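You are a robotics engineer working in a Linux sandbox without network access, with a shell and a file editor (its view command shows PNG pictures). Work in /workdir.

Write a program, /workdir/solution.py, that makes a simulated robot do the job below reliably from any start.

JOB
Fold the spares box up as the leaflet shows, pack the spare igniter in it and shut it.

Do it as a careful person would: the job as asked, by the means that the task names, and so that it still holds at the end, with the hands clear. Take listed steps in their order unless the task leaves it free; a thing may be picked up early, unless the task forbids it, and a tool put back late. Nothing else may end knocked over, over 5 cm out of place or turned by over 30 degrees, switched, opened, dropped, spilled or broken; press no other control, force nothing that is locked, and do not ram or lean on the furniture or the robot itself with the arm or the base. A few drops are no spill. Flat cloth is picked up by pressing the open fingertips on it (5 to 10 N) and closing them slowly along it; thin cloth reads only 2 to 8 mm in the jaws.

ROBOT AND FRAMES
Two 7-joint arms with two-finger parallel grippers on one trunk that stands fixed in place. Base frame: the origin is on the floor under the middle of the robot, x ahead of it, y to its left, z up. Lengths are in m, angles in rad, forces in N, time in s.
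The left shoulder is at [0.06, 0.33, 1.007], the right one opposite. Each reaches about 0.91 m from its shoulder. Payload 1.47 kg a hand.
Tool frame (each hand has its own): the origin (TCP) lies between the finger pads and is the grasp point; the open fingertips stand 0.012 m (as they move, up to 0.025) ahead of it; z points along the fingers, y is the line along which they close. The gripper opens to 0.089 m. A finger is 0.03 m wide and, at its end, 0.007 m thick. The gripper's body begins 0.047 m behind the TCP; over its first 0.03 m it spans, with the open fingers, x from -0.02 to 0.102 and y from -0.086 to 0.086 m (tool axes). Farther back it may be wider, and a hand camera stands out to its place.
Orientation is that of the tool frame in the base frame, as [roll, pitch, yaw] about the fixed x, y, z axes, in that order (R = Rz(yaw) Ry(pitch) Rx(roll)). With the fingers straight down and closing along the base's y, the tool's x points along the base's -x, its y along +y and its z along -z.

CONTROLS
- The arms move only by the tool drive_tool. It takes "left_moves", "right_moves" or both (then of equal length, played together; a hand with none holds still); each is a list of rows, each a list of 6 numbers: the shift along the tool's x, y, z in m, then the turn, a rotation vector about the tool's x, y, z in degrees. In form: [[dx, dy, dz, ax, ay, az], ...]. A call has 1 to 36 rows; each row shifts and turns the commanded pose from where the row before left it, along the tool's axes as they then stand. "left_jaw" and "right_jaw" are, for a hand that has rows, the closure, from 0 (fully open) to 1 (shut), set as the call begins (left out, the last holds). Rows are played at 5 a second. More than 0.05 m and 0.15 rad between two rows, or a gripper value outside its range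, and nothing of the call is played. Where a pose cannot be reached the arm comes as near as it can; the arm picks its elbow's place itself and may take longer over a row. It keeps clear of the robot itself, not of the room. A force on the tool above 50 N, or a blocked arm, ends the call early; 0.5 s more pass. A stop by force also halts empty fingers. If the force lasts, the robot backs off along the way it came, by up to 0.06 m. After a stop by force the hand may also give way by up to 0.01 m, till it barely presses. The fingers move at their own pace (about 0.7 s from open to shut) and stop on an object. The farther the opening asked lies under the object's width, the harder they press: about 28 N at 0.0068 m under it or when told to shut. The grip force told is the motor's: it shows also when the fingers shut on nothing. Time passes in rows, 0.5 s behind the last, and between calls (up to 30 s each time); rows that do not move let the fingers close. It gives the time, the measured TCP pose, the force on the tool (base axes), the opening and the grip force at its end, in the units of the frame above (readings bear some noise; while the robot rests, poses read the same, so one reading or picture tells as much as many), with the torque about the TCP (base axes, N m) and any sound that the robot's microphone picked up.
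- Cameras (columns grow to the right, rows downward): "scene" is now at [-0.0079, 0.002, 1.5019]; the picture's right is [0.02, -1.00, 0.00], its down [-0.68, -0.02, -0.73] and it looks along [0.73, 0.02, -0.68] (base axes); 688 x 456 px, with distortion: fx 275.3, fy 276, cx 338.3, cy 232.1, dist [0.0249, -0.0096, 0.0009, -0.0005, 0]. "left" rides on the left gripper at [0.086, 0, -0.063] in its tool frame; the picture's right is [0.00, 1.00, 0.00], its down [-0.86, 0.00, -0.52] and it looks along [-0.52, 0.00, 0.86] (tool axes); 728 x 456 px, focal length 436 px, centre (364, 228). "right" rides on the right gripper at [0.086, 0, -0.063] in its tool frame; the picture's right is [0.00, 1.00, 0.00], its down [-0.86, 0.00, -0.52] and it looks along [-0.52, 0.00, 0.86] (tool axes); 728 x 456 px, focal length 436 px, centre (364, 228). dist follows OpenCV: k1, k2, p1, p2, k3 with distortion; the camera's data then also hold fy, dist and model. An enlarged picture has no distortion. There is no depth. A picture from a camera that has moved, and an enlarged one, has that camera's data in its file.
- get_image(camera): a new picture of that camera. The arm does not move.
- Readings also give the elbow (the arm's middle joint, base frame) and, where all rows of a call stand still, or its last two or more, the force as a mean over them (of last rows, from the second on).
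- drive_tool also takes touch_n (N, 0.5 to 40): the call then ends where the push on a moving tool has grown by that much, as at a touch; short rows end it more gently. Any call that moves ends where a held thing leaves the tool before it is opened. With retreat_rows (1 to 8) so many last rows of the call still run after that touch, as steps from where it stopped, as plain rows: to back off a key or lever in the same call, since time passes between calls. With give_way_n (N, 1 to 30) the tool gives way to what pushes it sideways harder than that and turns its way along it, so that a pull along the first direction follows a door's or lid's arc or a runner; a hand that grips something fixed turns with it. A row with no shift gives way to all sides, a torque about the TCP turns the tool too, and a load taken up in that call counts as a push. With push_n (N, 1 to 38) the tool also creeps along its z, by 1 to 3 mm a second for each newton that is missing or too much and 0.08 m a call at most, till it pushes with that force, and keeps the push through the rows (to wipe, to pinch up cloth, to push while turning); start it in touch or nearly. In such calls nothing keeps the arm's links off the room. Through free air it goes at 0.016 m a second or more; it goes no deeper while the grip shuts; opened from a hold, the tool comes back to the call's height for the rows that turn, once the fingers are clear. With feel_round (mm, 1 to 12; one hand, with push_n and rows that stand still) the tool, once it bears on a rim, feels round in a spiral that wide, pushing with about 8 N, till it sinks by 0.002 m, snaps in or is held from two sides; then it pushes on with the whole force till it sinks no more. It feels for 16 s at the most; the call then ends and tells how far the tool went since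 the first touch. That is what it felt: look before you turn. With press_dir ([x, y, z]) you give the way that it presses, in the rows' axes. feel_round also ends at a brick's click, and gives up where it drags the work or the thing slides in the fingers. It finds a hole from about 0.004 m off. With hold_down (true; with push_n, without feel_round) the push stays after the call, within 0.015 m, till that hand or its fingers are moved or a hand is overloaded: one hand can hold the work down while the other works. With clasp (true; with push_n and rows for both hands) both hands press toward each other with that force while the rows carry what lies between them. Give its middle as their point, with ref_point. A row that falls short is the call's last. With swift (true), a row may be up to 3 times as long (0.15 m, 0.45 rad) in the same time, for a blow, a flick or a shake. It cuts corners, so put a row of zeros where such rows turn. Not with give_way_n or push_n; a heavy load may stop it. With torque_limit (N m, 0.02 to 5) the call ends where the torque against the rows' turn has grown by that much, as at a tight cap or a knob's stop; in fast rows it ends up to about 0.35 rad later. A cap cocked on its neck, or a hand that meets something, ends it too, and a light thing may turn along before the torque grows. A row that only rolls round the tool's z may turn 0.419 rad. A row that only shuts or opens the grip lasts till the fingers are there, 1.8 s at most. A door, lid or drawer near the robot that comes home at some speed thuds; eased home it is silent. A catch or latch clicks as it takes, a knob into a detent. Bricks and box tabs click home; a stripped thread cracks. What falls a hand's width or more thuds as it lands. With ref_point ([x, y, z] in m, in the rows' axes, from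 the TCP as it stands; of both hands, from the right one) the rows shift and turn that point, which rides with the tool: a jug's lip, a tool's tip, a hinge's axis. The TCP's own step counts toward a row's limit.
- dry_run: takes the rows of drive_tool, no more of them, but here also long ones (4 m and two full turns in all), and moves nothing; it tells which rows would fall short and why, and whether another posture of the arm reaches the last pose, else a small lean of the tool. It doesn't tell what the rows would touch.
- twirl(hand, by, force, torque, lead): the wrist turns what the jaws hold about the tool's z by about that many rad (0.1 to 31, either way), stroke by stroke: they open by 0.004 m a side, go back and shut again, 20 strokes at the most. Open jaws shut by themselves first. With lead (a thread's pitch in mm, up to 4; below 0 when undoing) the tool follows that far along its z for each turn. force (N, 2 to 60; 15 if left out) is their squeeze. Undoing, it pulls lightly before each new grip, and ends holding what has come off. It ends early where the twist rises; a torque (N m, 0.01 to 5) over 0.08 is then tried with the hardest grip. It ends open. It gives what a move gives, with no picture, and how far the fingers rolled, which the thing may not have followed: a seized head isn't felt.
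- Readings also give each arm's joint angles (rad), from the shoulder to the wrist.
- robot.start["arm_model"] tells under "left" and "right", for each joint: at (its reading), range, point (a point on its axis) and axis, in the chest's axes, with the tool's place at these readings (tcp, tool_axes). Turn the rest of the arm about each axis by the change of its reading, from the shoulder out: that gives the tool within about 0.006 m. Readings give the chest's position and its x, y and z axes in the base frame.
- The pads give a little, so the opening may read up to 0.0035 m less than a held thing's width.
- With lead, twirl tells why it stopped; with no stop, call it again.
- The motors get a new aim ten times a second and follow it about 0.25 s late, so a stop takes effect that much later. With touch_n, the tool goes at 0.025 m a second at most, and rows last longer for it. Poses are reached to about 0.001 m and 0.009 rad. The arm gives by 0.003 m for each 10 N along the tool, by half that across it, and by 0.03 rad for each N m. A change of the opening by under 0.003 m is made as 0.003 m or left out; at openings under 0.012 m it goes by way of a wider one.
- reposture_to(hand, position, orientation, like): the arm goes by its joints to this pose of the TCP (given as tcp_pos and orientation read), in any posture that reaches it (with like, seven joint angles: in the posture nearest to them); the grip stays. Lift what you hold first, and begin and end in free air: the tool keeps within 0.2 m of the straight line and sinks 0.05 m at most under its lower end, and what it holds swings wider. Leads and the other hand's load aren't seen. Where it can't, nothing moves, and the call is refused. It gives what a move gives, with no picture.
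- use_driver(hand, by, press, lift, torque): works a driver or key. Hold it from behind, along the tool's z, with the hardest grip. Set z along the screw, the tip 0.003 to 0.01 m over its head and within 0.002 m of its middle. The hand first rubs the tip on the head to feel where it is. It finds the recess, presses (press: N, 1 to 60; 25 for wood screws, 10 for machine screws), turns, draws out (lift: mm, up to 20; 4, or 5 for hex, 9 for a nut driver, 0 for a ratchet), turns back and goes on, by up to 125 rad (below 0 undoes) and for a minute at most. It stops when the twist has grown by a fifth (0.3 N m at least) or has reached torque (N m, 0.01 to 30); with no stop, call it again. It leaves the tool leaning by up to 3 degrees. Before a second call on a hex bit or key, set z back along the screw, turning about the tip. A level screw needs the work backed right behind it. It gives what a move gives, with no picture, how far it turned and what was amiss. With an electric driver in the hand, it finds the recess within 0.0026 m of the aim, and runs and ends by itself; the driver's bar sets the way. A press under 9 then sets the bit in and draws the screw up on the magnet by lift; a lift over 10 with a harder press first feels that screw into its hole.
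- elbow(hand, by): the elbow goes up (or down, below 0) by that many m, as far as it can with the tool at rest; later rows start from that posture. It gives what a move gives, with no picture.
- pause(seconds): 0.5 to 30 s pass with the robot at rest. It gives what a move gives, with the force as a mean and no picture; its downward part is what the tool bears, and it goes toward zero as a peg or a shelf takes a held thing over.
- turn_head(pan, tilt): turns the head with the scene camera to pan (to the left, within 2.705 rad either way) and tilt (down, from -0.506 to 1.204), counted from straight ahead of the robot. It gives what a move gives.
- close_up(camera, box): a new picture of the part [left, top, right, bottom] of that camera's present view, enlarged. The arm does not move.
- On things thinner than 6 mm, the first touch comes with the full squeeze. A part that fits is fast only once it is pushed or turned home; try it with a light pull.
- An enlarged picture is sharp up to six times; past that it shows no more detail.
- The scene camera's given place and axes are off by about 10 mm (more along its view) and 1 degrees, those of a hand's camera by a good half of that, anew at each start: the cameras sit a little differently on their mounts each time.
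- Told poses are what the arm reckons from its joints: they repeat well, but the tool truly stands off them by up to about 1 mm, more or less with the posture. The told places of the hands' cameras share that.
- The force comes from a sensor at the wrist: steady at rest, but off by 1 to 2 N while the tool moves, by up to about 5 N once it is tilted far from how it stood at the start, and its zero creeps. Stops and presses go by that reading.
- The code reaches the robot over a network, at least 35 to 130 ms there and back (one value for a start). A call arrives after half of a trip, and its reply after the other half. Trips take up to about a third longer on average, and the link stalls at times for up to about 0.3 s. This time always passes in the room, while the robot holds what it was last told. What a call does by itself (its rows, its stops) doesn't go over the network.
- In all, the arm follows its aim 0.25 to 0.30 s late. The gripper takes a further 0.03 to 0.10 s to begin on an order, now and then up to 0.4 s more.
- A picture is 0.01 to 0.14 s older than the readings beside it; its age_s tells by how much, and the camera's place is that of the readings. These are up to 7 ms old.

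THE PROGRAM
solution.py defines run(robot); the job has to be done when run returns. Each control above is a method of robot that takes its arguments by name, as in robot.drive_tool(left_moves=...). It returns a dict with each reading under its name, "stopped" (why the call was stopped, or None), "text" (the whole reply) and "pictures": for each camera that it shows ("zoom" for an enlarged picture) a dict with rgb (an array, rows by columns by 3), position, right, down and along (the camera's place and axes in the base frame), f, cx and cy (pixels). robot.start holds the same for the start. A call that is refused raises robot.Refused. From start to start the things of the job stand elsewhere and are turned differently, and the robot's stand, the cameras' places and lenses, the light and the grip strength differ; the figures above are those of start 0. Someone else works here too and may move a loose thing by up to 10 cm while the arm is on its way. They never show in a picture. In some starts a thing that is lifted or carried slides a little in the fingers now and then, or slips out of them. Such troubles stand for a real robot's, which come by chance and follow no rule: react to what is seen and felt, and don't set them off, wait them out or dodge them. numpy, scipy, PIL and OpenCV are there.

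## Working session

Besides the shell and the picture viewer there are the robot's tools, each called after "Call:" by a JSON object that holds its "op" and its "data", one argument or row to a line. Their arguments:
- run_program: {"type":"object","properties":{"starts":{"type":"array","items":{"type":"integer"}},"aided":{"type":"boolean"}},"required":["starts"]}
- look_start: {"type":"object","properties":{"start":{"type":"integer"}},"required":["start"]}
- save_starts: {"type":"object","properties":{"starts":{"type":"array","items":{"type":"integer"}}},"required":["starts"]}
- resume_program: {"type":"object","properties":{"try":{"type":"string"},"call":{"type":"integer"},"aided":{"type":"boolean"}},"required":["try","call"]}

Start 0 reads:
t: 0.0
left_tcp_pos: [0.318, 0.6364, 1.0253]
left_orientation: [-3.14, 0.0, -3.141]
left_contact_force: [0.0, 0.0, 0.0]
left_torque: [0.0, 0.0, 0.0]
left_opening: 0.0887
left_grasp_force: 0.0
left_joint angles: [-0.524, -0.276, -0.309, 2.143, -0.086, 1.264, 2.346]
left_elbow: [0.0251, 0.3278, 1.303]
right_tcp_pos: [0.3836, -0.5656, 1.06]
right_orientation: [-3.14, 0.0, -3.14]
right_contact_force: [0.0, 0.0, 0.0]
right_torque: [0.0, 0.0, 0.0]
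right_opening: 0.0887
right_grasp_force: 0.1
right_joint angles: [-0.771, -0.271, 0.124, 2.053, 0.031, 1.358, 2.48]
right_elbow: [0.0438, -0.3059, 1.303]
chest position: [0.0, 0.0002, 1.007]
chest axes: [[1.0, 0.0, 0.0], [0.0, 1.0, 0.0], [0.0, 0.0, 1.0]]
head pan, tilt: [0.023, 0.747]
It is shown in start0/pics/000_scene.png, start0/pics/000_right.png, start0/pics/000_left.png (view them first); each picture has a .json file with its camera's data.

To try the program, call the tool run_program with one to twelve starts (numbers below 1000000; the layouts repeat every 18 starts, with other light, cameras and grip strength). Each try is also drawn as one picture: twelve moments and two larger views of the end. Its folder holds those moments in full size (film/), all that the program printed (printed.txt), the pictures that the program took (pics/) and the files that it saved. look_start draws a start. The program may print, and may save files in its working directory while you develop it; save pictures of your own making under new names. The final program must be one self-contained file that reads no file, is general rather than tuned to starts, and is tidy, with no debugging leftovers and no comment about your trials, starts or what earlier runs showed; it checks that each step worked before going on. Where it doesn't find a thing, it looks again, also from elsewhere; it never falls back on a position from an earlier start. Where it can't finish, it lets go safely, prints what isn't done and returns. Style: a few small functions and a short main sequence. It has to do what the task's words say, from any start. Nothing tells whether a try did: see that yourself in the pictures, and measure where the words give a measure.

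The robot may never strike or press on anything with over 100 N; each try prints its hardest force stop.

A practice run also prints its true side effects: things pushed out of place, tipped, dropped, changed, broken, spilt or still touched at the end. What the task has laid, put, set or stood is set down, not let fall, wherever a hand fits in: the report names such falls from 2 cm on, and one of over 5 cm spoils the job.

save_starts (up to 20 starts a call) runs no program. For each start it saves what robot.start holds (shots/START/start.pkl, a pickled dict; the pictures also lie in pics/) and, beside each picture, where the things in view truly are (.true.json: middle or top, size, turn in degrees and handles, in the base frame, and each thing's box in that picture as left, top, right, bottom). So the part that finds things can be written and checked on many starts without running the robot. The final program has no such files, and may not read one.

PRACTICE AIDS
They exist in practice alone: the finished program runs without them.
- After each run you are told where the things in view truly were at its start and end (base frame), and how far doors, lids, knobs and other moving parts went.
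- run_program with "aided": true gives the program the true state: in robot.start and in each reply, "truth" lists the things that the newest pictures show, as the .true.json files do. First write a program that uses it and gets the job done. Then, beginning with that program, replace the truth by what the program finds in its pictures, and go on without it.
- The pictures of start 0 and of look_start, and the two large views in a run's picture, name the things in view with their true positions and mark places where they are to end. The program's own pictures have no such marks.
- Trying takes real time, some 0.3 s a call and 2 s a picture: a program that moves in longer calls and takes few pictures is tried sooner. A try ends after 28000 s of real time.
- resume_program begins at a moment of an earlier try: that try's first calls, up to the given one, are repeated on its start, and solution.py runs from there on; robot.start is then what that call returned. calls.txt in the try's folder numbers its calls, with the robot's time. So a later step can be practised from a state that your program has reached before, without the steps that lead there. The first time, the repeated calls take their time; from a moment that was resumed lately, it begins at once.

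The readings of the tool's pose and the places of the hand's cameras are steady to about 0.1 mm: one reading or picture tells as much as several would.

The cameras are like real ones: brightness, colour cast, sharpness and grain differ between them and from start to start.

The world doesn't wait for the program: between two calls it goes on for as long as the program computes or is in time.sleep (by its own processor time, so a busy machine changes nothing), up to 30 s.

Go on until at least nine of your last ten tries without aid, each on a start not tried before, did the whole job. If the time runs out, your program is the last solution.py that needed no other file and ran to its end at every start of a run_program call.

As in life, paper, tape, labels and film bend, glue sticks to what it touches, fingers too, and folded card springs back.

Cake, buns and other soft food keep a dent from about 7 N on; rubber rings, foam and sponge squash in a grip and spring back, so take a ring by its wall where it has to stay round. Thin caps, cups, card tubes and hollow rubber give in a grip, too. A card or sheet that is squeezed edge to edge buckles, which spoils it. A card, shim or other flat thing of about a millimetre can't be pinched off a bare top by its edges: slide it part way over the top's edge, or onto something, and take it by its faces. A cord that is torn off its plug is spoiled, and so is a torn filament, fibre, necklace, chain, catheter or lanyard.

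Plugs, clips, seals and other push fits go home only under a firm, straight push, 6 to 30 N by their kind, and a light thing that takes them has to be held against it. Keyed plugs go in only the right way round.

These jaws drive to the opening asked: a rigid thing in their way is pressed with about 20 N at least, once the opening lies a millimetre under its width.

```bash
cd /workdir; ls -laR . | head -50; cat start0/pics/*.json; nproc; free -g; python3 -V
```

```text
.:
total 16
drwxr-xr-x  4 agent agent 4096 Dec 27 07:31 .
drwxr-xr-x 22 root  root  4096 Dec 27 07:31 ..
drwxr-xr-x  2 agent agent 4096 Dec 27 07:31 pics
drwxr-xr-x  3 agent agent 4096 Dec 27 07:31 start0

./pics:
total 8
drwxr-xr-x 2 agent agent 4096 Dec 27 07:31 .
drwxr-xr-x 4 agent agent 4096 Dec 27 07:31 ..

./start0:
total 12
drwxr-xr-x 3 agent agent 4096 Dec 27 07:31 .
drwxr-xr-x 4 agent agent 4096 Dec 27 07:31 ..
drwxr-xr-x 2 agent agent 4096 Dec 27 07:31 pics

./start0/pics:
total 1220
drwxr-xr-x 2 agent agent   4096 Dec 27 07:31 .
drwxr-xr-x 3 agent agent   4096 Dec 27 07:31 ..
-rw-r--r-- 1 agent agent    196 Jan  1  1970 000_left.json
-rw-r--r-- 1 agent agent 397990 Jan  1  1970 000_left.png
-rw-r--r-- 1 agent agent    197 Jan  1  1970 000_right.json
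-rw-r--r-- 1 agent agent 434531 Jan  1  1970 000_right.png
-rw-r--r-- 1 agent agent    277 Jan  1  1970 000_scene.json
-rw-r--r-- 1 agent agent 386148 Jan  1  1970 000_scene.png
{"position": [0.2311, 0.6359, 1.088], "right": [-0.0005, 1.0, -0.0019], "down": [0.8563, 0.0015, 0.5165], "along": [0.5165, -0.0014, -0.8563], "f": 435.5, "cx": 364.0, "cy": 228.0, "age_s": 0.105}{"position": [0.2972, -0.566, 1.1236], "right": [-0.0033, 1.0, -0.0028], "down": [0.8564, 0.0042, 0.5164], "along": [0.5164, -0.0007, -0.8564], "f": 435.5, "cx": 364.0, "cy": 228.0, "age_s": 0.092}{"position": [-0.0079, 0.002, 1.5019], "right": [0.0223, -0.9998, 0.0], "down": [-0.6792, -0.0151, -0.7338], "along": [0.7336, 0.0163, -0.6794], "f": 275.3, "cx": 338.3, "cy": 232.1, "fy": 276.0, "dist": [0.0249, -0.0096, 0.0009, -0.0005, 0], "model": "radial", "age_s": 0.113}2
               total        used        free      shared  buff/cache   available
Mem:               3           0           3           0           0           3
Swap:              0           0           0
Python 3.13.15
```

View /workdir/start0/pics/000_scene.png

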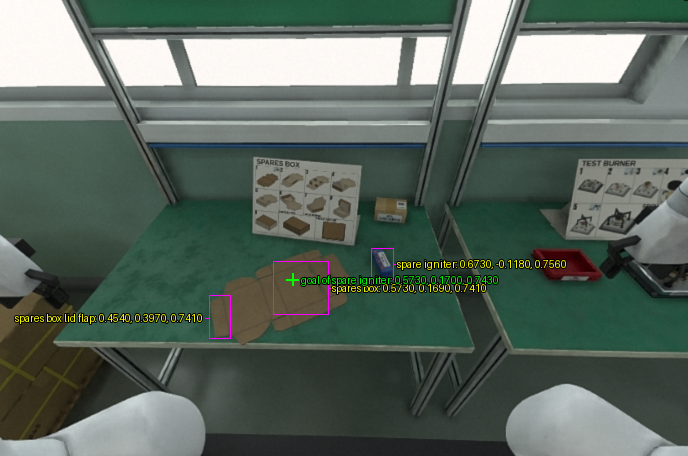

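View /workdir/start0/pics/000_right.png

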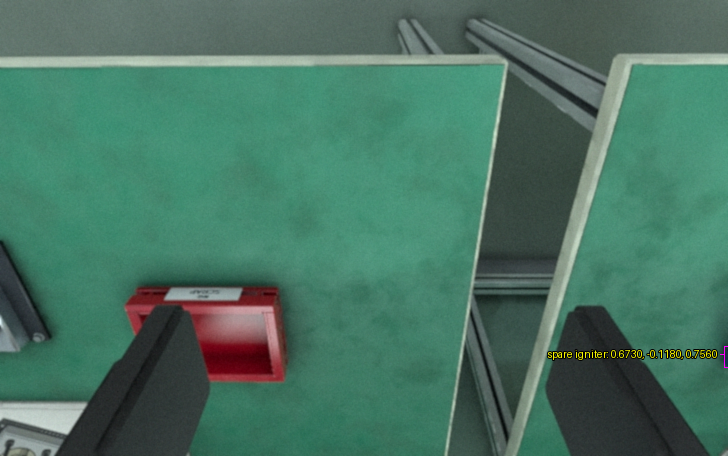

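View /workdir/start0/pics/000_left.png

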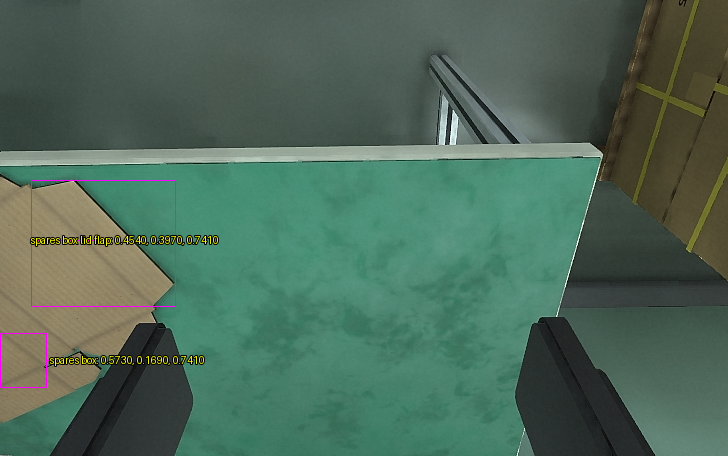

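```bash
cd /workdir; cat > solution.py <<'E'
def run(robot):
    import pickle
    print({k:v for k,v in robot.start.items() if k!='pictures'})
    print(dir(robot))
    r=robot.close_up(camera="scene", box=[245,150,370,250])
    print(r['text'])
    for b in ([248,152,310,205],[303,155,367,208],[248,195,310,248],[303,195,367,248],[200,240,360,350],[355,235,415,285],[365,190,415,230]):
        r=robot.close_up(camera="scene", box=b)
E
```

```text
(no output)
```

Call:
{"op": "run_program", "data": {
  "starts": [0],
  "aided": true
}}

```text
start 0: the program ran to its end; ended at 1 s after 8 calls; force stops 0; side effects: none; picture: runs/001_start0/film.png
truly, at the start (base frame, m): spares box middle [0.573, 0.169, 0.741], turned 28.0 degrees; spare igniter middle [0.673, -0.118, 0.756], turned 15.0 degrees; spares box inside top [0.573, 0.17, 0.743], turned 28.0 degrees; spares box lid flap middle [0.454, 0.397, 0.741], turned to 0.0 degrees (shut 90.0, open 0.0)
truly, at the end (base frame, m): spares box middle [0.573, 0.169, 0.741], turned 28.0 degrees; spare igniter middle [0.673, -0.118, 0.756], turned 15.0 degrees; spares box inside top [0.573, 0.17, 0.743], turned 28.0 degrees; spares box lid flap middle [0.454, 0.397, 0.741], turned to 0.0 degrees (shut 90.0, open 0.0)
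truly, parts that move: spares box lid flap turns from 90 (shut) to 0 (open) degrees: 0 at the start, 0 to 0 on the way, 0 at the end
, 'size': [0.132, 0.044, 0.033], 'yaw': 15.0, 'tilt': 0, 'foot_top_z': [0.74, 0.773]}, {'name': 'spares box inside', 'top': [0.573, 0.17, 0.743], 'size': [0.146, 0.096], 'yaw': 28.0}, {'name': 'spares box lid flap', 'centre': [0.454, 0.397, 0.741], 'handles': [[0.449, 0.408, 0.741]], 'moves': 'turns', 'axis': [0.89, 0.46, 0.0], 'pivot': [0.464, 0.379, 0.741], 'now': 0.0, 'shut_open': [90.0, 0.0]}], 'arm_model': {'left': {'at': [-0.5236, -0.27576, -0.30875, 2.14344, -0.08639, 1.26344, 2.34607], 'range': [[-3.05433, 3.05433], [-2.02458, 2.05949], [-3.05433, 3.05433], [-0.05236, 3.15905], [-3.05433, 3.05433], [-1.65806, 3.10669], [-3.05433, 3.05433]], 'point': [[0.06, 0.33, 0.0], [0.06, 0.33, 0.0], [-0.0091, 0.2901, 0.2819], [0.0246, 0.328, 0.2955], [0.2648, 0.5824, 0.2652], [0.2648, 0.5824, 0.2652], [0.318, 0.6365, 0.1681]], 'axis': [[0.0, 0.0, -1.0], [-0.5, 0.866, 0.0], [0.2358, 0.1361, -0.9622], [-0.7296, 0.6789, -0.0827], [-0.6673, -0.6802, 0.3035], [-0.7139, 0.7002, -0.0006], [0.0002, 0.001, 1.0]], 'slides': [False, False, False, False, False, False, False], 'tcp': [0.3179, 0.6364, 0.0183], 'tool_axes': [[-1.0, 0.0003, 0.0002], [0.0003, 1.0, -0.001], [-0.0002, -0.001, -1.0]]}, 'right': {'at': [-0.77178, -0.27035, 0.12462, 2.05163, 0.03229, 1.35769, 2.48064], 'range': [[-3.05433, 3.05433], [-2.02458, 2.05949], [-3.05433, 3.05433], [-0.05236, 3.15905], [-3.05433, 3.05433], [-1.65806, 3.10669], [-3.05433, 3.05433]], 'point': [[0.06, -0.33, 0.0], [0.06, -0.33, 0.0], [0.0039, -0.2754, 0.2824], [0.0444, -0.3057, 0.2963], [0.3237, -0.5186, 0.2998], [0.3237, -0.5186, 0.2998], [0.3838, -0.5653, 0.2028]], 'axis': [[0.0, 0.0, 1.0], [0.6975, 0.7166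, 0.0], [-0.1914, 0.1863, 0.9637], [0.6062, 0.7946, -0.0332], [0.7729, -0.5984, -0.2108], [0.6119, 0.7909, -0.0017], [-0.0005, -0.0018, -1.0]], 'slides': [False, False, False, False, False, False, False], 'tcp': [0.3837, -0.5656, 0.053], 'tool_axes': [[-1.0, -0.0026, 0.0005], [-0.0026, 1.0, -0.0018], [-0.0005, -0.0018, -1.0]]}}}
['Refused', '__class__', '__delattr__', '__dict__', '__dir__', '__doc__', '__eq__', '__firstlineno__', '__format__', '__ge__', '__getattr__', '__getattribute__', '__getstate__', '__gt__', '__hash__', '__init__', '__init_subclass__', '__le__', '__lt__', '__module__', '__ne__', '__new__', '__reduce__', '__reduce_ex__', '__repr__', '__setattr__', '__sizeof__', '__static_attributes__', '__str__', '__subclasshook__', '__weakref__', '_answer', '_n', 'start']
4.54 times; it has an f, cx and cy of its own
```

Call:
{"op": "save_starts", "data": {
  "starts": [0,1,2,3,4,5,6,7,8,9,10,11,12,13,14,15,16,17]
}}

```text
shots/0: start.pkl, pics/000_scene.true.json, pics/000_right.true.json, pics/000_left.true.json
shots/1: start.pkl, pics/000_scene.true.json, pics/000_right.true.json, pics/000_left.true.json
shots/2: start.pkl, pics/000_scene.true.json, pics/000_right.true.json, pics/000_left.true.json
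shots/3: start.pkl, pics/000_scene.true.json, pics/000_right.true.json, pics/000_left.true.json
shots/4: start.pkl, pics/000_scene.true.json, pics/000_right.true.json, pics/000_left.true.json
shots/5: start.pkl, pics/000_scene.true.json, pics/000_right.true.json, pics/000_left.true.json
shots/6: start.pkl, pics/000_scene.true.json, pics/000_right.true.json, pics/000_left.true.json
shots/7: start.pkl, pics/000_scene.true.json, pics/000_right.true.json, pics/000_left.true.json
shots/8: start.pkl, pics/000_scene.true.json, pics/000_right.true.json, pics/000_left.true.json
shots/9: start.pkl, pics/000_scene.true.json, pics/000_right.true.json, pics/000_left.true.json
shots/10: start.pkl, pics/000_scene.true.json, pics/000_right.true.json, pics/000_left.true.json
shots/11: start.pkl, pics/000_scene.true.json, pics/000_right.true.json, pics/000_left.true.json
shots/12: start.pkl, pics/000_scene.true.json, pics/000_right.true.json, pics/000_left.true.json
shots/13: start.pkl, pics/000_scene.true.json, pics/000_right.true.json, pics/000_left.true.json
shots/14: start.pkl, pics/000_scene.true.json, pics/000_right.true.json, pics/000_left.true.json
shots/15: start.pkl, pics/000_scene.true.json, pics/000_right.true.json, pics/000_left.true.json
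shots/16: start.pkl, pics/000_scene.true.json, pics/000_right.true.json, pics/000_left.true.json
shots/17: start.pkl, pics/000_scene.true.json, pics/000_right.true.json, pics/000_left.true.json
```

```bash
cd /workdir; ls -R runs/001_start0; cat runs/001_start0/printed.txt | head -c 3000; echo; cat shots/0/pics/000_scene.true.json; for i in $(seq 0 17); do python3 -c "
import json
d=json.load(open('shots/$i/pics/000_scene.true.json'))
d=d if isinstance(d,list) else d.get('things',d)
print($i,[(t['name'][-8:],t.get('centre',t.get('top')),t.get('size'),t.get('yaw')) for t in d])"; done
```

```text
runs/001_start0:
calls.txt
film
film.png
pics
printed.txt
solution.py

runs/001_start0/film:
00_0s.png
01_0s.png
02_0s.png
03_0s.png
04_0s.png
05_0s.png
06_1s.png
07_1s.png
08_1s.png
09_1s.png
10_1s.png
11_1s.png

runs/001_start0/pics:
000_left.json
000_left.png
000_right.json
000_right.png
000_scene.json
000_scene.png
001_zoom.json
001_zoom.png
002_zoom.json
002_zoom.png
003_zoom.json
003_zoom.png
004_zoom.json
004_zoom.png
005_zoom.json
005_zoom.png
006_zoom.json
006_zoom.png
007_zoom.json
007_zoom.png
008_zoom.json
008_zoom.png
{'stopped': None, 'text': 't: 0.0\nleft_tcp_pos: [0.318, 0.6364, 1.0253]\nleft_orientation: [-3.14, 0.0, -3.141]\nleft_contact_force: [0.0, 0.0, 0.0]\nleft_torque: [0.0, 0.0, 0.0]\nleft_opening: 0.0887\nleft_grasp_force: 0.0\nleft_joint angles: [-0.524, -0.276, -0.309, 2.143, -0.086, 1.264, 2.346]\nleft_elbow: [0.0251, 0.3278, 1.303]\nright_tcp_pos: [0.3836, -0.5656, 1.06]\nright_orientation: [-3.14, 0.0, -3.14]\nright_contact_force: [0.0, 0.0, 0.0]\nright_torque: [0.0, 0.0, 0.0]\nright_opening: 0.0887\nright_grasp_force: 0.1\nright_joint angles: [-0.771, -0.271, 0.124, 2.053, 0.031, 1.358, 2.48]\nright_elbow: [0.0438, -0.3059, 1.303]\nchest position: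 [0.0, 0.0002, 1.007]\nchest axes: [[1.0, 0.0, 0.0], [0.0, 1.0, 0.0], [0.0, 0.0, 1.0]]\nhead pan, tilt: [0.023, 0.747]', 't': 0.0, 'left_tcp_pos': [0.318, 0.6364, 1.0253], 'left_orientation': [-3.14, 0.0, -3.141], 'left_contact_force': [0.0, 0.0, 0.0], 'left_torque': [0.0, 0.0, 0.0], 'left_opening': 0.0887, 'left_grasp_force': 0.0, 'left_joint angles': [-0.524, -0.276, -0.309, 2.143, -0.086, 1.264, 2.346], 'left_elbow': [0.0251, 0.3278, 1.303], 'right_tcp_pos': [0.3836, -0.5656, 1.06], 'right_orientation': [-3.14, 0.0, -3.14], 'right_contact_force': [0.0, 0.0, 0.0], 'right_torque': [0.0, 0.0, 0.0], 'right_opening': 0.0887, 'right_grasp_force': 0.1, 'right_joint angles': [-0.771, -0.271, 0.124, 2.053, 0.031, 1.358, 2.48], 'right_elbow': [0.0438, -0.3059, 1.303], 'chest position': [0.0, 0.0002, 1.007], 'chest axes': [[1.0, 0.0, 0.0], [0.0, 1.0, 0.0], [0.0, 0.0, 1.0]], 'head pan, tilt': [0.023, 0.747], 'truth': [{'name': 'spares box', 'centre': [0.573, 0.169, 0.741], 'size': [0.173, 0.133, 0.003], 'yaw': 28.0, 'tilt': 0, 'foot_top_z': [0.74, 0.743]}, {'name': 'spare igniter', 'centre': [0.673, -0.118, 0.756], 'size': [0.132, 0.044, 0.033], 'yaw': 15.0, 'tilt': 0, 'foot_top_z': [0.74, 0.773]}, {'name': 'spares box inside', 'top': [0.573, 0.17, 0.743], 'size': [0.146, 0.096], 'yaw': 28.0}, {'name': 'spares box lid flap', 'centre': [0.454, 0.397, 0.741], 'handles': [[0.449, 0.408, 0.741]], 'moves': 'turns', 'axis': [0.89, 0.46, 0.0], 'pivot': [0.464, 0.379, 0.741], 'now': 0.0, 'shut_open': [90.0, 0.0]}], 'arm_model': {'left': {'at': [-0.5236, -0.27576, -0.30875, 2.14344, -0.08639, 1.26344, 2.34607], 'range': [[-3.05433, 3.05433], [-2.02458, 2.05949], [-3.05433, 3.05433], [-0.05236, 3.15905], [-3.05433, 3.05433], [-1.65806, 3.10669], [-3.05433, 3.05433]], 'point': [[0.06, 0.33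, 0.0], [0.06, 0.33, 0.0], [-0.0091, 0.2901, 0.2819], [0.0246, 0.328, 0.2955], [0.2648, 0.5824, 0.2652], [0.2648, 0.5824, 0.2652], [0.318, 0.6365, 0.1681]], 'axis': [[0.0, 0.0, -1.0], [-0.5, 0.866, 0.0], [0.2358, 0.1361, -0.9622], [-0.7296, 0.6789, -0.0827], [-0.6673, -0.6802, 0.3035], [-0.7139, 0.7002, -0.0006], [0.0002, 0.001, 1.0]], 'slides': [False, False, False, False, False, False, False], 'tcp': [0.3179, 0.6364, 0.0183], 'tool_axes': [[-1.0, 0.0003, 0.0002], [0.0003, 1.0, -0.001], [-0.0002, -0.001, -1.0]]}, 'right': {'at': [-0.7
{"time_s": 0.0, "things": [{"name": "spares box", "centre": [0.573, 0.169, 0.741], "size": [0.173, 0.133, 0.003], "yaw": 28.0, "tilt": 0, "foot_top_z": [0.74, 0.743], "box": [273, 261, 328, 314]}, {"name": "spare igniter", "centre": [0.673, -0.118, 0.756], "size": [0.132, 0.044, 0.033], "yaw": 15.0, "tilt": 0, "foot_top_z": [0.74, 0.773], "box": [371, 248, 393, 279]}, {"name": "spares box inside", "top": [0.573, 0.17, 0.743], "size": [0.146, 0.096], "yaw": 28.0}, {"name": "spares box lid flap", "centre": [0.454, 0.397, 0.741], "handles": [[0.449, 0.408, 0.741]], "moves": "turns", "axis": [0.89, 0.46, 0.0], "pivot": [0.464, 0.379, 0.741], "now": 0.0, "shut_open": [90.0, 0.0], "box": [209, 295, 230, 338]}]}0 [('ares box', [0.573, 0.169, 0.741], [0.173, 0.133, 0.003], 28.0), (' igniter', [0.673, -0.118, 0.756], [0.132, 0.044, 0.033], 15.0), ('x inside', [0.573, 0.17, 0.743], [0.146, 0.096], 28.0), ('lid flap', [0.454, 0.397, 0.741], None, None)]
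1 [('ares box', [0.529, 0.178, 0.741], [0.173, 0.133, 0.003], 47.0), (' igniter', [0.689, -0.119, 0.756], [0.132, 0.044, 0.033], 58.0), ('x inside', [0.527, 0.179, 0.743], [0.146, 0.096], 47.0), ('ack wall', [0.462, 0.24, 0.741], None, None), (' box lid', [0.4, 0.298, 0.741], None, None), ('back ear', [0.538, 0.32, 0.741], None, None), ('lid wing', [0.466, 0.373, 0.741], None, None), ('back ear', [0.387, 0.159, 0.741], None, None), ('ght side', [0.604, 0.258, 0.741], None, None), ('lid wing', [0.33, 0.227, 0.741], None, None), ('eft side', [0.453, 0.097, 0.741], None, None), ('lid flap', [0.341, 0.354, 0.741], None, None), ('ont wall', [0.595, 0.116, 0.741], None, None), ('ront ear', [0.672, 0.195, 0.741], None, None), ('wall top', [0.615, 0.097, 0.741], None, None), ('ront ear', [0.52, 0.034, 0.741], None, None)]
2 [('ares box', [0.428, -0.006, 0.741], [0.173, 0.133, 0.003], -55.0), (' igniter', [0.444, -0.241, 0.756], [0.132, 0.044, 0.033], -78.0), ('x inside', [0.43, -0.005, 0.743], [0.146, 0.096], -55.0), ('back ear', [0.439, 0.136, 0.741], None, None), ('lid wing', [0.518, 0.178, 0.741], None, None), ('eft side', [0.365, 0.085, 0.741], None, None), ('ack wall', [0.503, 0.046, 0.741], None, None), (' box lid', [0.573, 0.094, 0.741], None, None), ('ront ear', [0.415, -0.15, 0.741], None, None), ('ront ear', [0.289, 0.032, 0.741], None, None), ('lid flap', [0.639, 0.141, 0.741], None, None), ('ght side', [0.491, -0.097, 0.741], None, None), ('ont wall', [0.354, -0.058, 0.741], None, None), ('back ear', [0.565, -0.045, 0.741], None, None), ('lid wing', [0.632, 0.014, 0.741], None, None), ('ner wall', [0.309, -0.089, 0.741], None, None)]
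3 [('ares box', [0.478, 0.163, 0.741], [0.173, 0.133, 0.003], -164.0), (' igniter', [0.663, -0.305, 0.756], [0.132, 0.044, 0.033], -169.0), ('x inside', [0.478, 0.162, 0.743], [0.146, 0.096], -164.0), ('ght side', [0.372, 0.132, 0.741], None, None), ('ack wall', [0.503, 0.076, 0.741], None, None), ('ont wall', [0.453, 0.251, 0.741], None, None), ('back ear', [0.397, 0.046, 0.741], None, None), ('ront ear', [0.346, 0.221, 0.741], None, None), ('wall top', [0.445, 0.277, 0.741], None, None), ('eft side', [0.584, 0.194, 0.741], None, None), ('ner wall', [0.437, 0.303, 0.741], None, None), ('back ear', [0.609, 0.108, 0.741], None, None), (' box lid', [0.527, -0.006, 0.741], None, None), ('ront ear', [0.558, 0.283, 0.741], None, None), ('lid wing', [0.432, -0.037, 0.741], None, None), ('lid wing', [0.624, 0.019, 0.741], None, None)]
4 [('ares box', [0.537, 0.276, 0.741], [0.173, 0.133, 0.003], -21.0), (' igniter', [0.544, -0.068, 0.756], [0.132, 0.044, 0.033], 88.0), ('x inside', [0.537, 0.278, 0.743], [0.146, 0.096], -21.0), ('back ear', [0.465, 0.4, 0.741], None, None), ('lid wing', [0.507, 0.479, 0.741], None, None), ('eft side', [0.433, 0.315, 0.741], None, None), (' box lid', [0.599, 0.441, 0.741], None, None), ('ack wall', [0.569, 0.361, 0.741], None, None), ('lid flap', [0.628, 0.517, 0.741], None, None), ('ront ear', [0.401, 0.229, 0.741], None, None), ('ner wall', [0.485, 0.14, 0.741], None, None), ('lid wing', [0.694, 0.408, 0.741], None, None), ('wall top', [0.495, 0.166, 0.741], None, None), ('ront ear', [0.607, 0.15, 0.741], None, None), ('back ear', [0.672, 0.321, 0.741], None, None), ('ont wall', [0.505, 0.191, 0.741], None, None)]
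5 [('ares box', [0.609, 0.18, 0.741], [0.173, 0.133, 0.003], 39.0), (' igniter', [0.657, -0.078, 0.756], [0.132, 0.044, 0.033], 35.0), ('x inside', [0.608, 0.181, 0.743], [0.146, 0.096], 39.0), ('lid wing', [0.418, 0.255, 0.741], None, None), (' box lid', [0.497, 0.316, 0.741], None, None), ('back ear', [0.466, 0.179, 0.741], None, None), ('ack wall', [0.551, 0.25, 0.741], None, None), ('lid flap', [0.446, 0.378, 0.741], None, None), ('eft side', [0.523, 0.109, 0.741], None, None), ('lid wing', [0.572, 0.381, 0.741], None, None), ('back ear', [0.637, 0.319, 0.741], None, None), ('ront ear', [0.582, 0.038, 0.741], None, None), ('ght side', [0.694, 0.25, 0.741], None, None), ('ont wall', [0.667, 0.109, 0.741], None, None), ('ner wall', [0.701, 0.068, 0.741], None, None), ('wall top', [0.684, 0.088, 0.741], None, None)]
6 [('ares box', [0.509, 0.024, 0.741], [0.173, 0.133, 0.003], -22.0), (' igniter', [0.65, -0.214, 0.756], [0.132, 0.044, 0.033], -124.0), ('x inside', [0.509, 0.025, 0.743], [0.146, 0.096], -22.0), ('ner wall', [0.454, -0.111, 0.741], None, None), ('back ear', [0.44, 0.149, 0.741], None, None), ('eft side', [0.406, 0.066, 0.741], None, None), ('wall top', [0.464, -0.086, 0.741], None, None), ('ack wall', [0.543, 0.108, 0.741], None, None), ('lid wing', [0.484, 0.227, 0.741], None, None), ('ront ear', [0.576, -0.104, 0.741], None, None), ('ont wall', [0.474, -0.06, 0.741], None, None), ('ront ear', [0.371, -0.02, 0.741], None, None), (' box lid', [0.575, 0.187, 0.741], None, None), ('back ear', [0.645, 0.066, 0.741], None, None), ('ght side', [0.611, -0.018, 0.741], None, None), ('lid flap', [0.606, 0.262, 0.741], None, None)]
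7 [('ares box', [0.625, 0.215, 0.741], [0.173, 0.133, 0.003], -1.0), (' igniter', [0.646, -0.096, 0.756], [0.132, 0.044, 0.033], -153.0), ('x inside', [0.625, 0.217, 0.743], [0.146, 0.096], -1.0), ('rap tray', [0.67, -0.75, 0.757], [0.16, 0.12, 0.035], -90.0), ('back ear', [0.516, 0.307, 0.741], None, None), ('eft side', [0.515, 0.217, 0.741], None, None), ('lid wing', [0.529, 0.396, 0.741], None, None), ('ack wall', [0.627, 0.306, 0.741], None, None), ('ront ear', [0.513, 0.124, 0.741], None, None), (' box lid', [0.628, 0.391, 0.741], None, None), ('ont wall', [0.624, 0.124, 0.741], None, None), ('lid flap', [0.63, 0.472, 0.741], None, None), ('wall top', [0.623, 0.097, 0.741], None, None), ('back ear', [0.737, 0.303, 0.741], None, None), ('ner wall', [0.623, 0.07, 0.741], None, None), ('ght side', [0.736, 0.213, 0.741], None, None)]
8 [('ares box', [0.561, 0.11, 0.741], [0.173, 0.133, 0.003], 14.0), (' igniter', [0.523, -0.232, 0.756], [0.132, 0.044, 0.033], -156.0), ('x inside', [0.56, 0.111, 0.743], [0.146, 0.096], 14.0), ('ack wall', [0.539, 0.198, 0.741], None, None), ('back ear', [0.432, 0.171, 0.741], None, None), (' box lid', [0.519, 0.281, 0.741], None, None), ('lid wing', [0.421, 0.26, 0.741], None, None), ('eft side', [0.453, 0.083, 0.741], None, None), ('lid flap', [0.499, 0.36, 0.741], None, None), ('back ear', [0.646, 0.224, 0.741], None, None), ('lid wing', [0.615, 0.308, 0.741], None, None), ('ght side', [0.668, 0.136, 0.741], None, None), ('ont wall', [0.582, 0.022, 0.741], None, None), ('ront ear', [0.475, -0.006, 0.741], None, None), ('wall top', [0.589, -0.005, 0.741], None, None), ('ner wall', [0.595, -0.031, 0.741], None, None)]
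9 [('ares box', [0.553, -0.073, 0.741], [0.173, 0.133, 0.003], 172.0), (' igniter', [0.783, -0.293, 0.756], [0.132, 0.044, 0.033], -72.0), ('x inside', [0.553, -0.075, 0.743], [0.146, 0.096], 172.0), ('lid flap', [0.519, -0.328, 0.741], None, None), ('ront ear', [0.455, 0.033, 0.741], None, None), (' box lid', [0.53, -0.248, 0.741], None, None), ('lid wing', [0.43, -0.238, 0.741], None, None), ('ner wall', [0.572, 0.07, 0.741], None, None), ('wall top', [0.568, 0.044, 0.741], None, None), ('ont wall', [0.565, 0.017, 0.741], None, None), ('lid wing', [0.628, -0.264, 0.741], None, None), ('ght side', [0.443, -0.059, 0.741], None, None), ('ack wall', [0.541, -0.163, 0.741], None, None), ('back ear', [0.432, -0.148, 0.741], None, None), ('back ear', [0.651, -0.177, 0.741], None, None), ('ront ear', [0.675, 0.004, 0.741], None, None)]
10 [('ares box', [0.597, 0.236, 0.741], [0.173, 0.133, 0.003], -177.0), (' igniter', [0.487, -0.064, 0.756], [0.132, 0.044, 0.033], 72.0), ('x inside', [0.597, 0.234, 0.743], [0.146, 0.096], -177.0), ('ront ear', [0.482, 0.323, 0.741], None, None), ('lid wing', [0.505, 0.052, 0.741], None, None), ('lid flap', [0.609, -0.021, 0.741], None, None), ('ght side', [0.486, 0.23, 0.741], None, None), ('ner wall', [0.59, 0.381, 0.741], None, None), ('wall top', [0.591, 0.354, 0.741], None, None), ('ont wall', [0.593, 0.326, 0.741], None, None), (' box lid', [0.605, 0.059, 0.741], None, None), ('back ear', [0.491, 0.14, 0.741], None, None), ('ack wall', [0.601, 0.145, 0.741], None, None), ('lid wing', [0.705, 0.061, 0.741], None, None), ('ront ear', [0.703, 0.333, 0.741], None, None), ('eft side', [0.707, 0.241, 0.741], None, None)]
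11 [('ares box', [0.449, 0.187, 0.741], [0.173, 0.133, 0.003], 171.0), (' igniter', [0.648, -0.221, 0.756], [0.132, 0.044, 0.033], -129.0), ('x inside', [0.449, 0.185, 0.743], [0.146, 0.096], 171.0), ('ront ear', [0.573, 0.26, 0.741], None, None), ('ner wall', [0.473, 0.33, 0.741], None, None), ('wall top', [0.468, 0.304, 0.741], None, None), ('ont wall', [0.464, 0.277, 0.741], None, None), ('eft side', [0.558, 0.169, 0.741], None, None), ('leaflet', [0.752, 0.132, 0.873], [0.42, 0.193, 0.265], -108.0), ('ront ear', [0.355, 0.296, 0.741], None, None), ('back ear', [0.544, 0.08, 0.741], None, None), ('ght side', [0.34, 0.205, 0.741], None, None), ('ack wall', [0.434, 0.097, 0.741], None, None), ('back ear', [0.326, 0.116, 0.741], None, None), ('lid wing', [0.519, -0.006, 0.741], None, None), (' box lid', [0.421, 0.013, 0.741], None, None)]
12 [('ares box', [0.568, 0.255, 0.741], [0.173, 0.133, 0.003], -15.0), (' igniter', [0.706, -0.016, 0.756], [0.132, 0.044, 0.033], -33.0), ('x inside', [0.568, 0.256, 0.743], [0.146, 0.096], -15.0), ('rap tray', [0.62, -0.7, 0.757], [0.16, 0.12, 0.035], -90.0), ('eft side', [0.461, 0.283, 0.741], None, None), ('ront ear', [0.437, 0.193, 0.741], None, None), ('back ear', [0.484, 0.37, 0.741], None, None), ('ont wall', [0.544, 0.167, 0.741], None, None), ('wall top', [0.537, 0.14, 0.741], None, None), ('ner wall', [0.531, 0.114, 0.741], None, None), ('ack wall', [0.591, 0.342, 0.741], None, None), ('lid wing', [0.517, 0.453, 0.741], None, None), (' box lid', [0.613, 0.425, 0.741], None, None)]
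13 [('ares box', [0.587, 0.013, 0.741], [0.173, 0.133, 0.003], 34.0), (' igniter', [0.67, -0.255, 0.756], [0.132, 0.044, 0.033], 36.0), ('x inside', [0.586, 0.014, 0.743], [0.146, 0.096], 34.0), ('ront ear', [0.546, -0.126, 0.741], None, None), (' box lid', [0.488, 0.159, 0.741], None, None), ('lid wing', [0.404, 0.106, 0.741], None, None), ('lid flap', [0.443, 0.226, 0.741], None, None), ('ack wall', [0.536, 0.088, 0.741], None, None), ('back ear', [0.445, 0.026, 0.741], None, None), ('lid wing', [0.57, 0.217, 0.741], None, None), ('eft side', [0.495, -0.049, 0.741], None, None), ('back ear', [0.628, 0.149, 0.741], None, None), ('ner wall', [0.667, -0.108, 0.741], None, None), ('wall top', [0.652, -0.086, 0.741], None, None), ('ont wall', [0.637, -0.063, 0.741], None, None), ('ght side', [0.678, 0.074, 0.741], None, None)]
14 [('ares box', [0.648, 0.087, 0.741], [0.173, 0.133, 0.003], -12.0), (' igniter', [0.554, -0.134, 0.756], [0.132, 0.044, 0.033], 6.0), ('x inside', [0.649, 0.088, 0.743], [0.146, 0.096], -12.0), ('eft side', [0.54, 0.11, 0.741], None, None), ('ner wall', [0.618, -0.055, 0.741], None, None), ('back ear', [0.559, 0.198, 0.741], None, None), ('wall top', [0.624, -0.029, 0.741], None, None), ('ront ear', [0.521, 0.019, 0.741], None, None), ('ont wall', [0.629, -0.002, 0.741], None, None), ('lid wing', [0.588, 0.283, 0.741], None, None), ('ront ear', [0.737, -0.027, 0.741], None, None), ('ack wall', [0.667, 0.175, 0.741], None, None), (' box lid', [0.685, 0.259, 0.741], None, None), ('ply pack', [0.96, -0.23, 0.77], [0.13, 0.09, 0.06], -99.0), ('lid flap', [0.702, 0.338, 0.741], None, None), ('ght side', [0.757, 0.063, 0.741], None, None)]
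15 [('ares box', [0.394, 0.003, 0.741], [0.173, 0.133, 0.003], -40.0), (' igniter', [0.506, -0.19, 0.756], [0.132, 0.044, 0.033], -64.0), ('x inside', [0.395, 0.004, 0.743], [0.146, 0.096], -40.0), ('lid wing', [0.435, 0.204, 0.741], None, None), ('back ear', [0.369, 0.143, 0.741], None, None), (' box lid', [0.509, 0.137, 0.741], None, None), ('ack wall', [0.453, 0.072, 0.741], None, None), ('ront ear', [0.418, -0.14, 0.741], None, None), ('lid flap', [0.561, 0.198, 0.741], None, None), ('eft side', [0.31, 0.074, 0.741], None, None), ('lid wing', [0.587, 0.074, 0.741], None, None), ('ght side', [0.478, -0.069, 0.741], None, None), ('back ear', [0.537, -0.001, 0.741], None, None), ('ront ear', [0.25, 0.004, 0.741], None, None), ('ply pack', [0.86, -0.28, 0.77], [0.13, 0.09, 0.06], -99.0), ('ont wall', [0.335, -0.067, 0.741], None, None)]
16 [('ares box', [0.541, 0.136, 0.741], [0.173, 0.133, 0.003], 160.0), (' igniter', [0.653, -0.193, 0.756], [0.132, 0.044, 0.033], 31.0), ('x inside', [0.541, 0.135, 0.743], [0.146, 0.096], 160.0), ('lid wing', [0.575, -0.066, 0.741], None, None), ('lid flap', [0.454, -0.106, 0.741], None, None), (' box lid', [0.482, -0.03, 0.741], None, None), ('ght side', [0.437, 0.174, 0.741], None, None), ('ront ear', [0.469, 0.261, 0.741], None, None), ('back ear', [0.615, 0.014, 0.741], None, None), ('back ear', [0.407, 0.089, 0.741], None, None), ('ont wall', [0.572, 0.222, 0.741], None, None), ('wall top', [0.581, 0.247, 0.741], None, None), ('ack wall', [0.511, 0.051, 0.741], None, None), ('ner wall', [0.59, 0.273, 0.741], None, None), ('lid wing', [0.387, 0.001, 0.741], None, None), ('eft side', [0.646, 0.099, 0.741], None, None)]
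17 [('ares box', [0.492, 0.19, 0.741], [0.173, 0.133, 0.003], -14.0), (' igniter', [0.579, -0.12, 0.756], [0.132, 0.044, 0.033], 29.0), ('x inside', [0.493, 0.192, 0.743], [0.146, 0.096], -14.0), ('ner wall', [0.458, 0.049, 0.741], None, None), ('wall top', [0.464, 0.075, 0.741], None, None), ('ont wall', [0.47, 0.102, 0.741], None, None), ('ront ear', [0.577, 0.074, 0.741], None, None), ('ront ear', [0.363, 0.127, 0.741], None, None), ('eft side', [0.385, 0.217, 0.741], None, None), ('back ear', [0.406, 0.304, 0.741], None, None), ('ack wall', [0.514, 0.278, 0.741], None, None), ('lid wing', [0.438, 0.388, 0.741], None, None), ('ght side', [0.6, 0.164, 0.741], None, None), (' box lid', [0.534, 0.361, 0.741], None, None), ('back ear', [0.621, 0.251, 0.741], None, None), ('lid flap', [0.554, 0.44, 0.741], None, None)]
```

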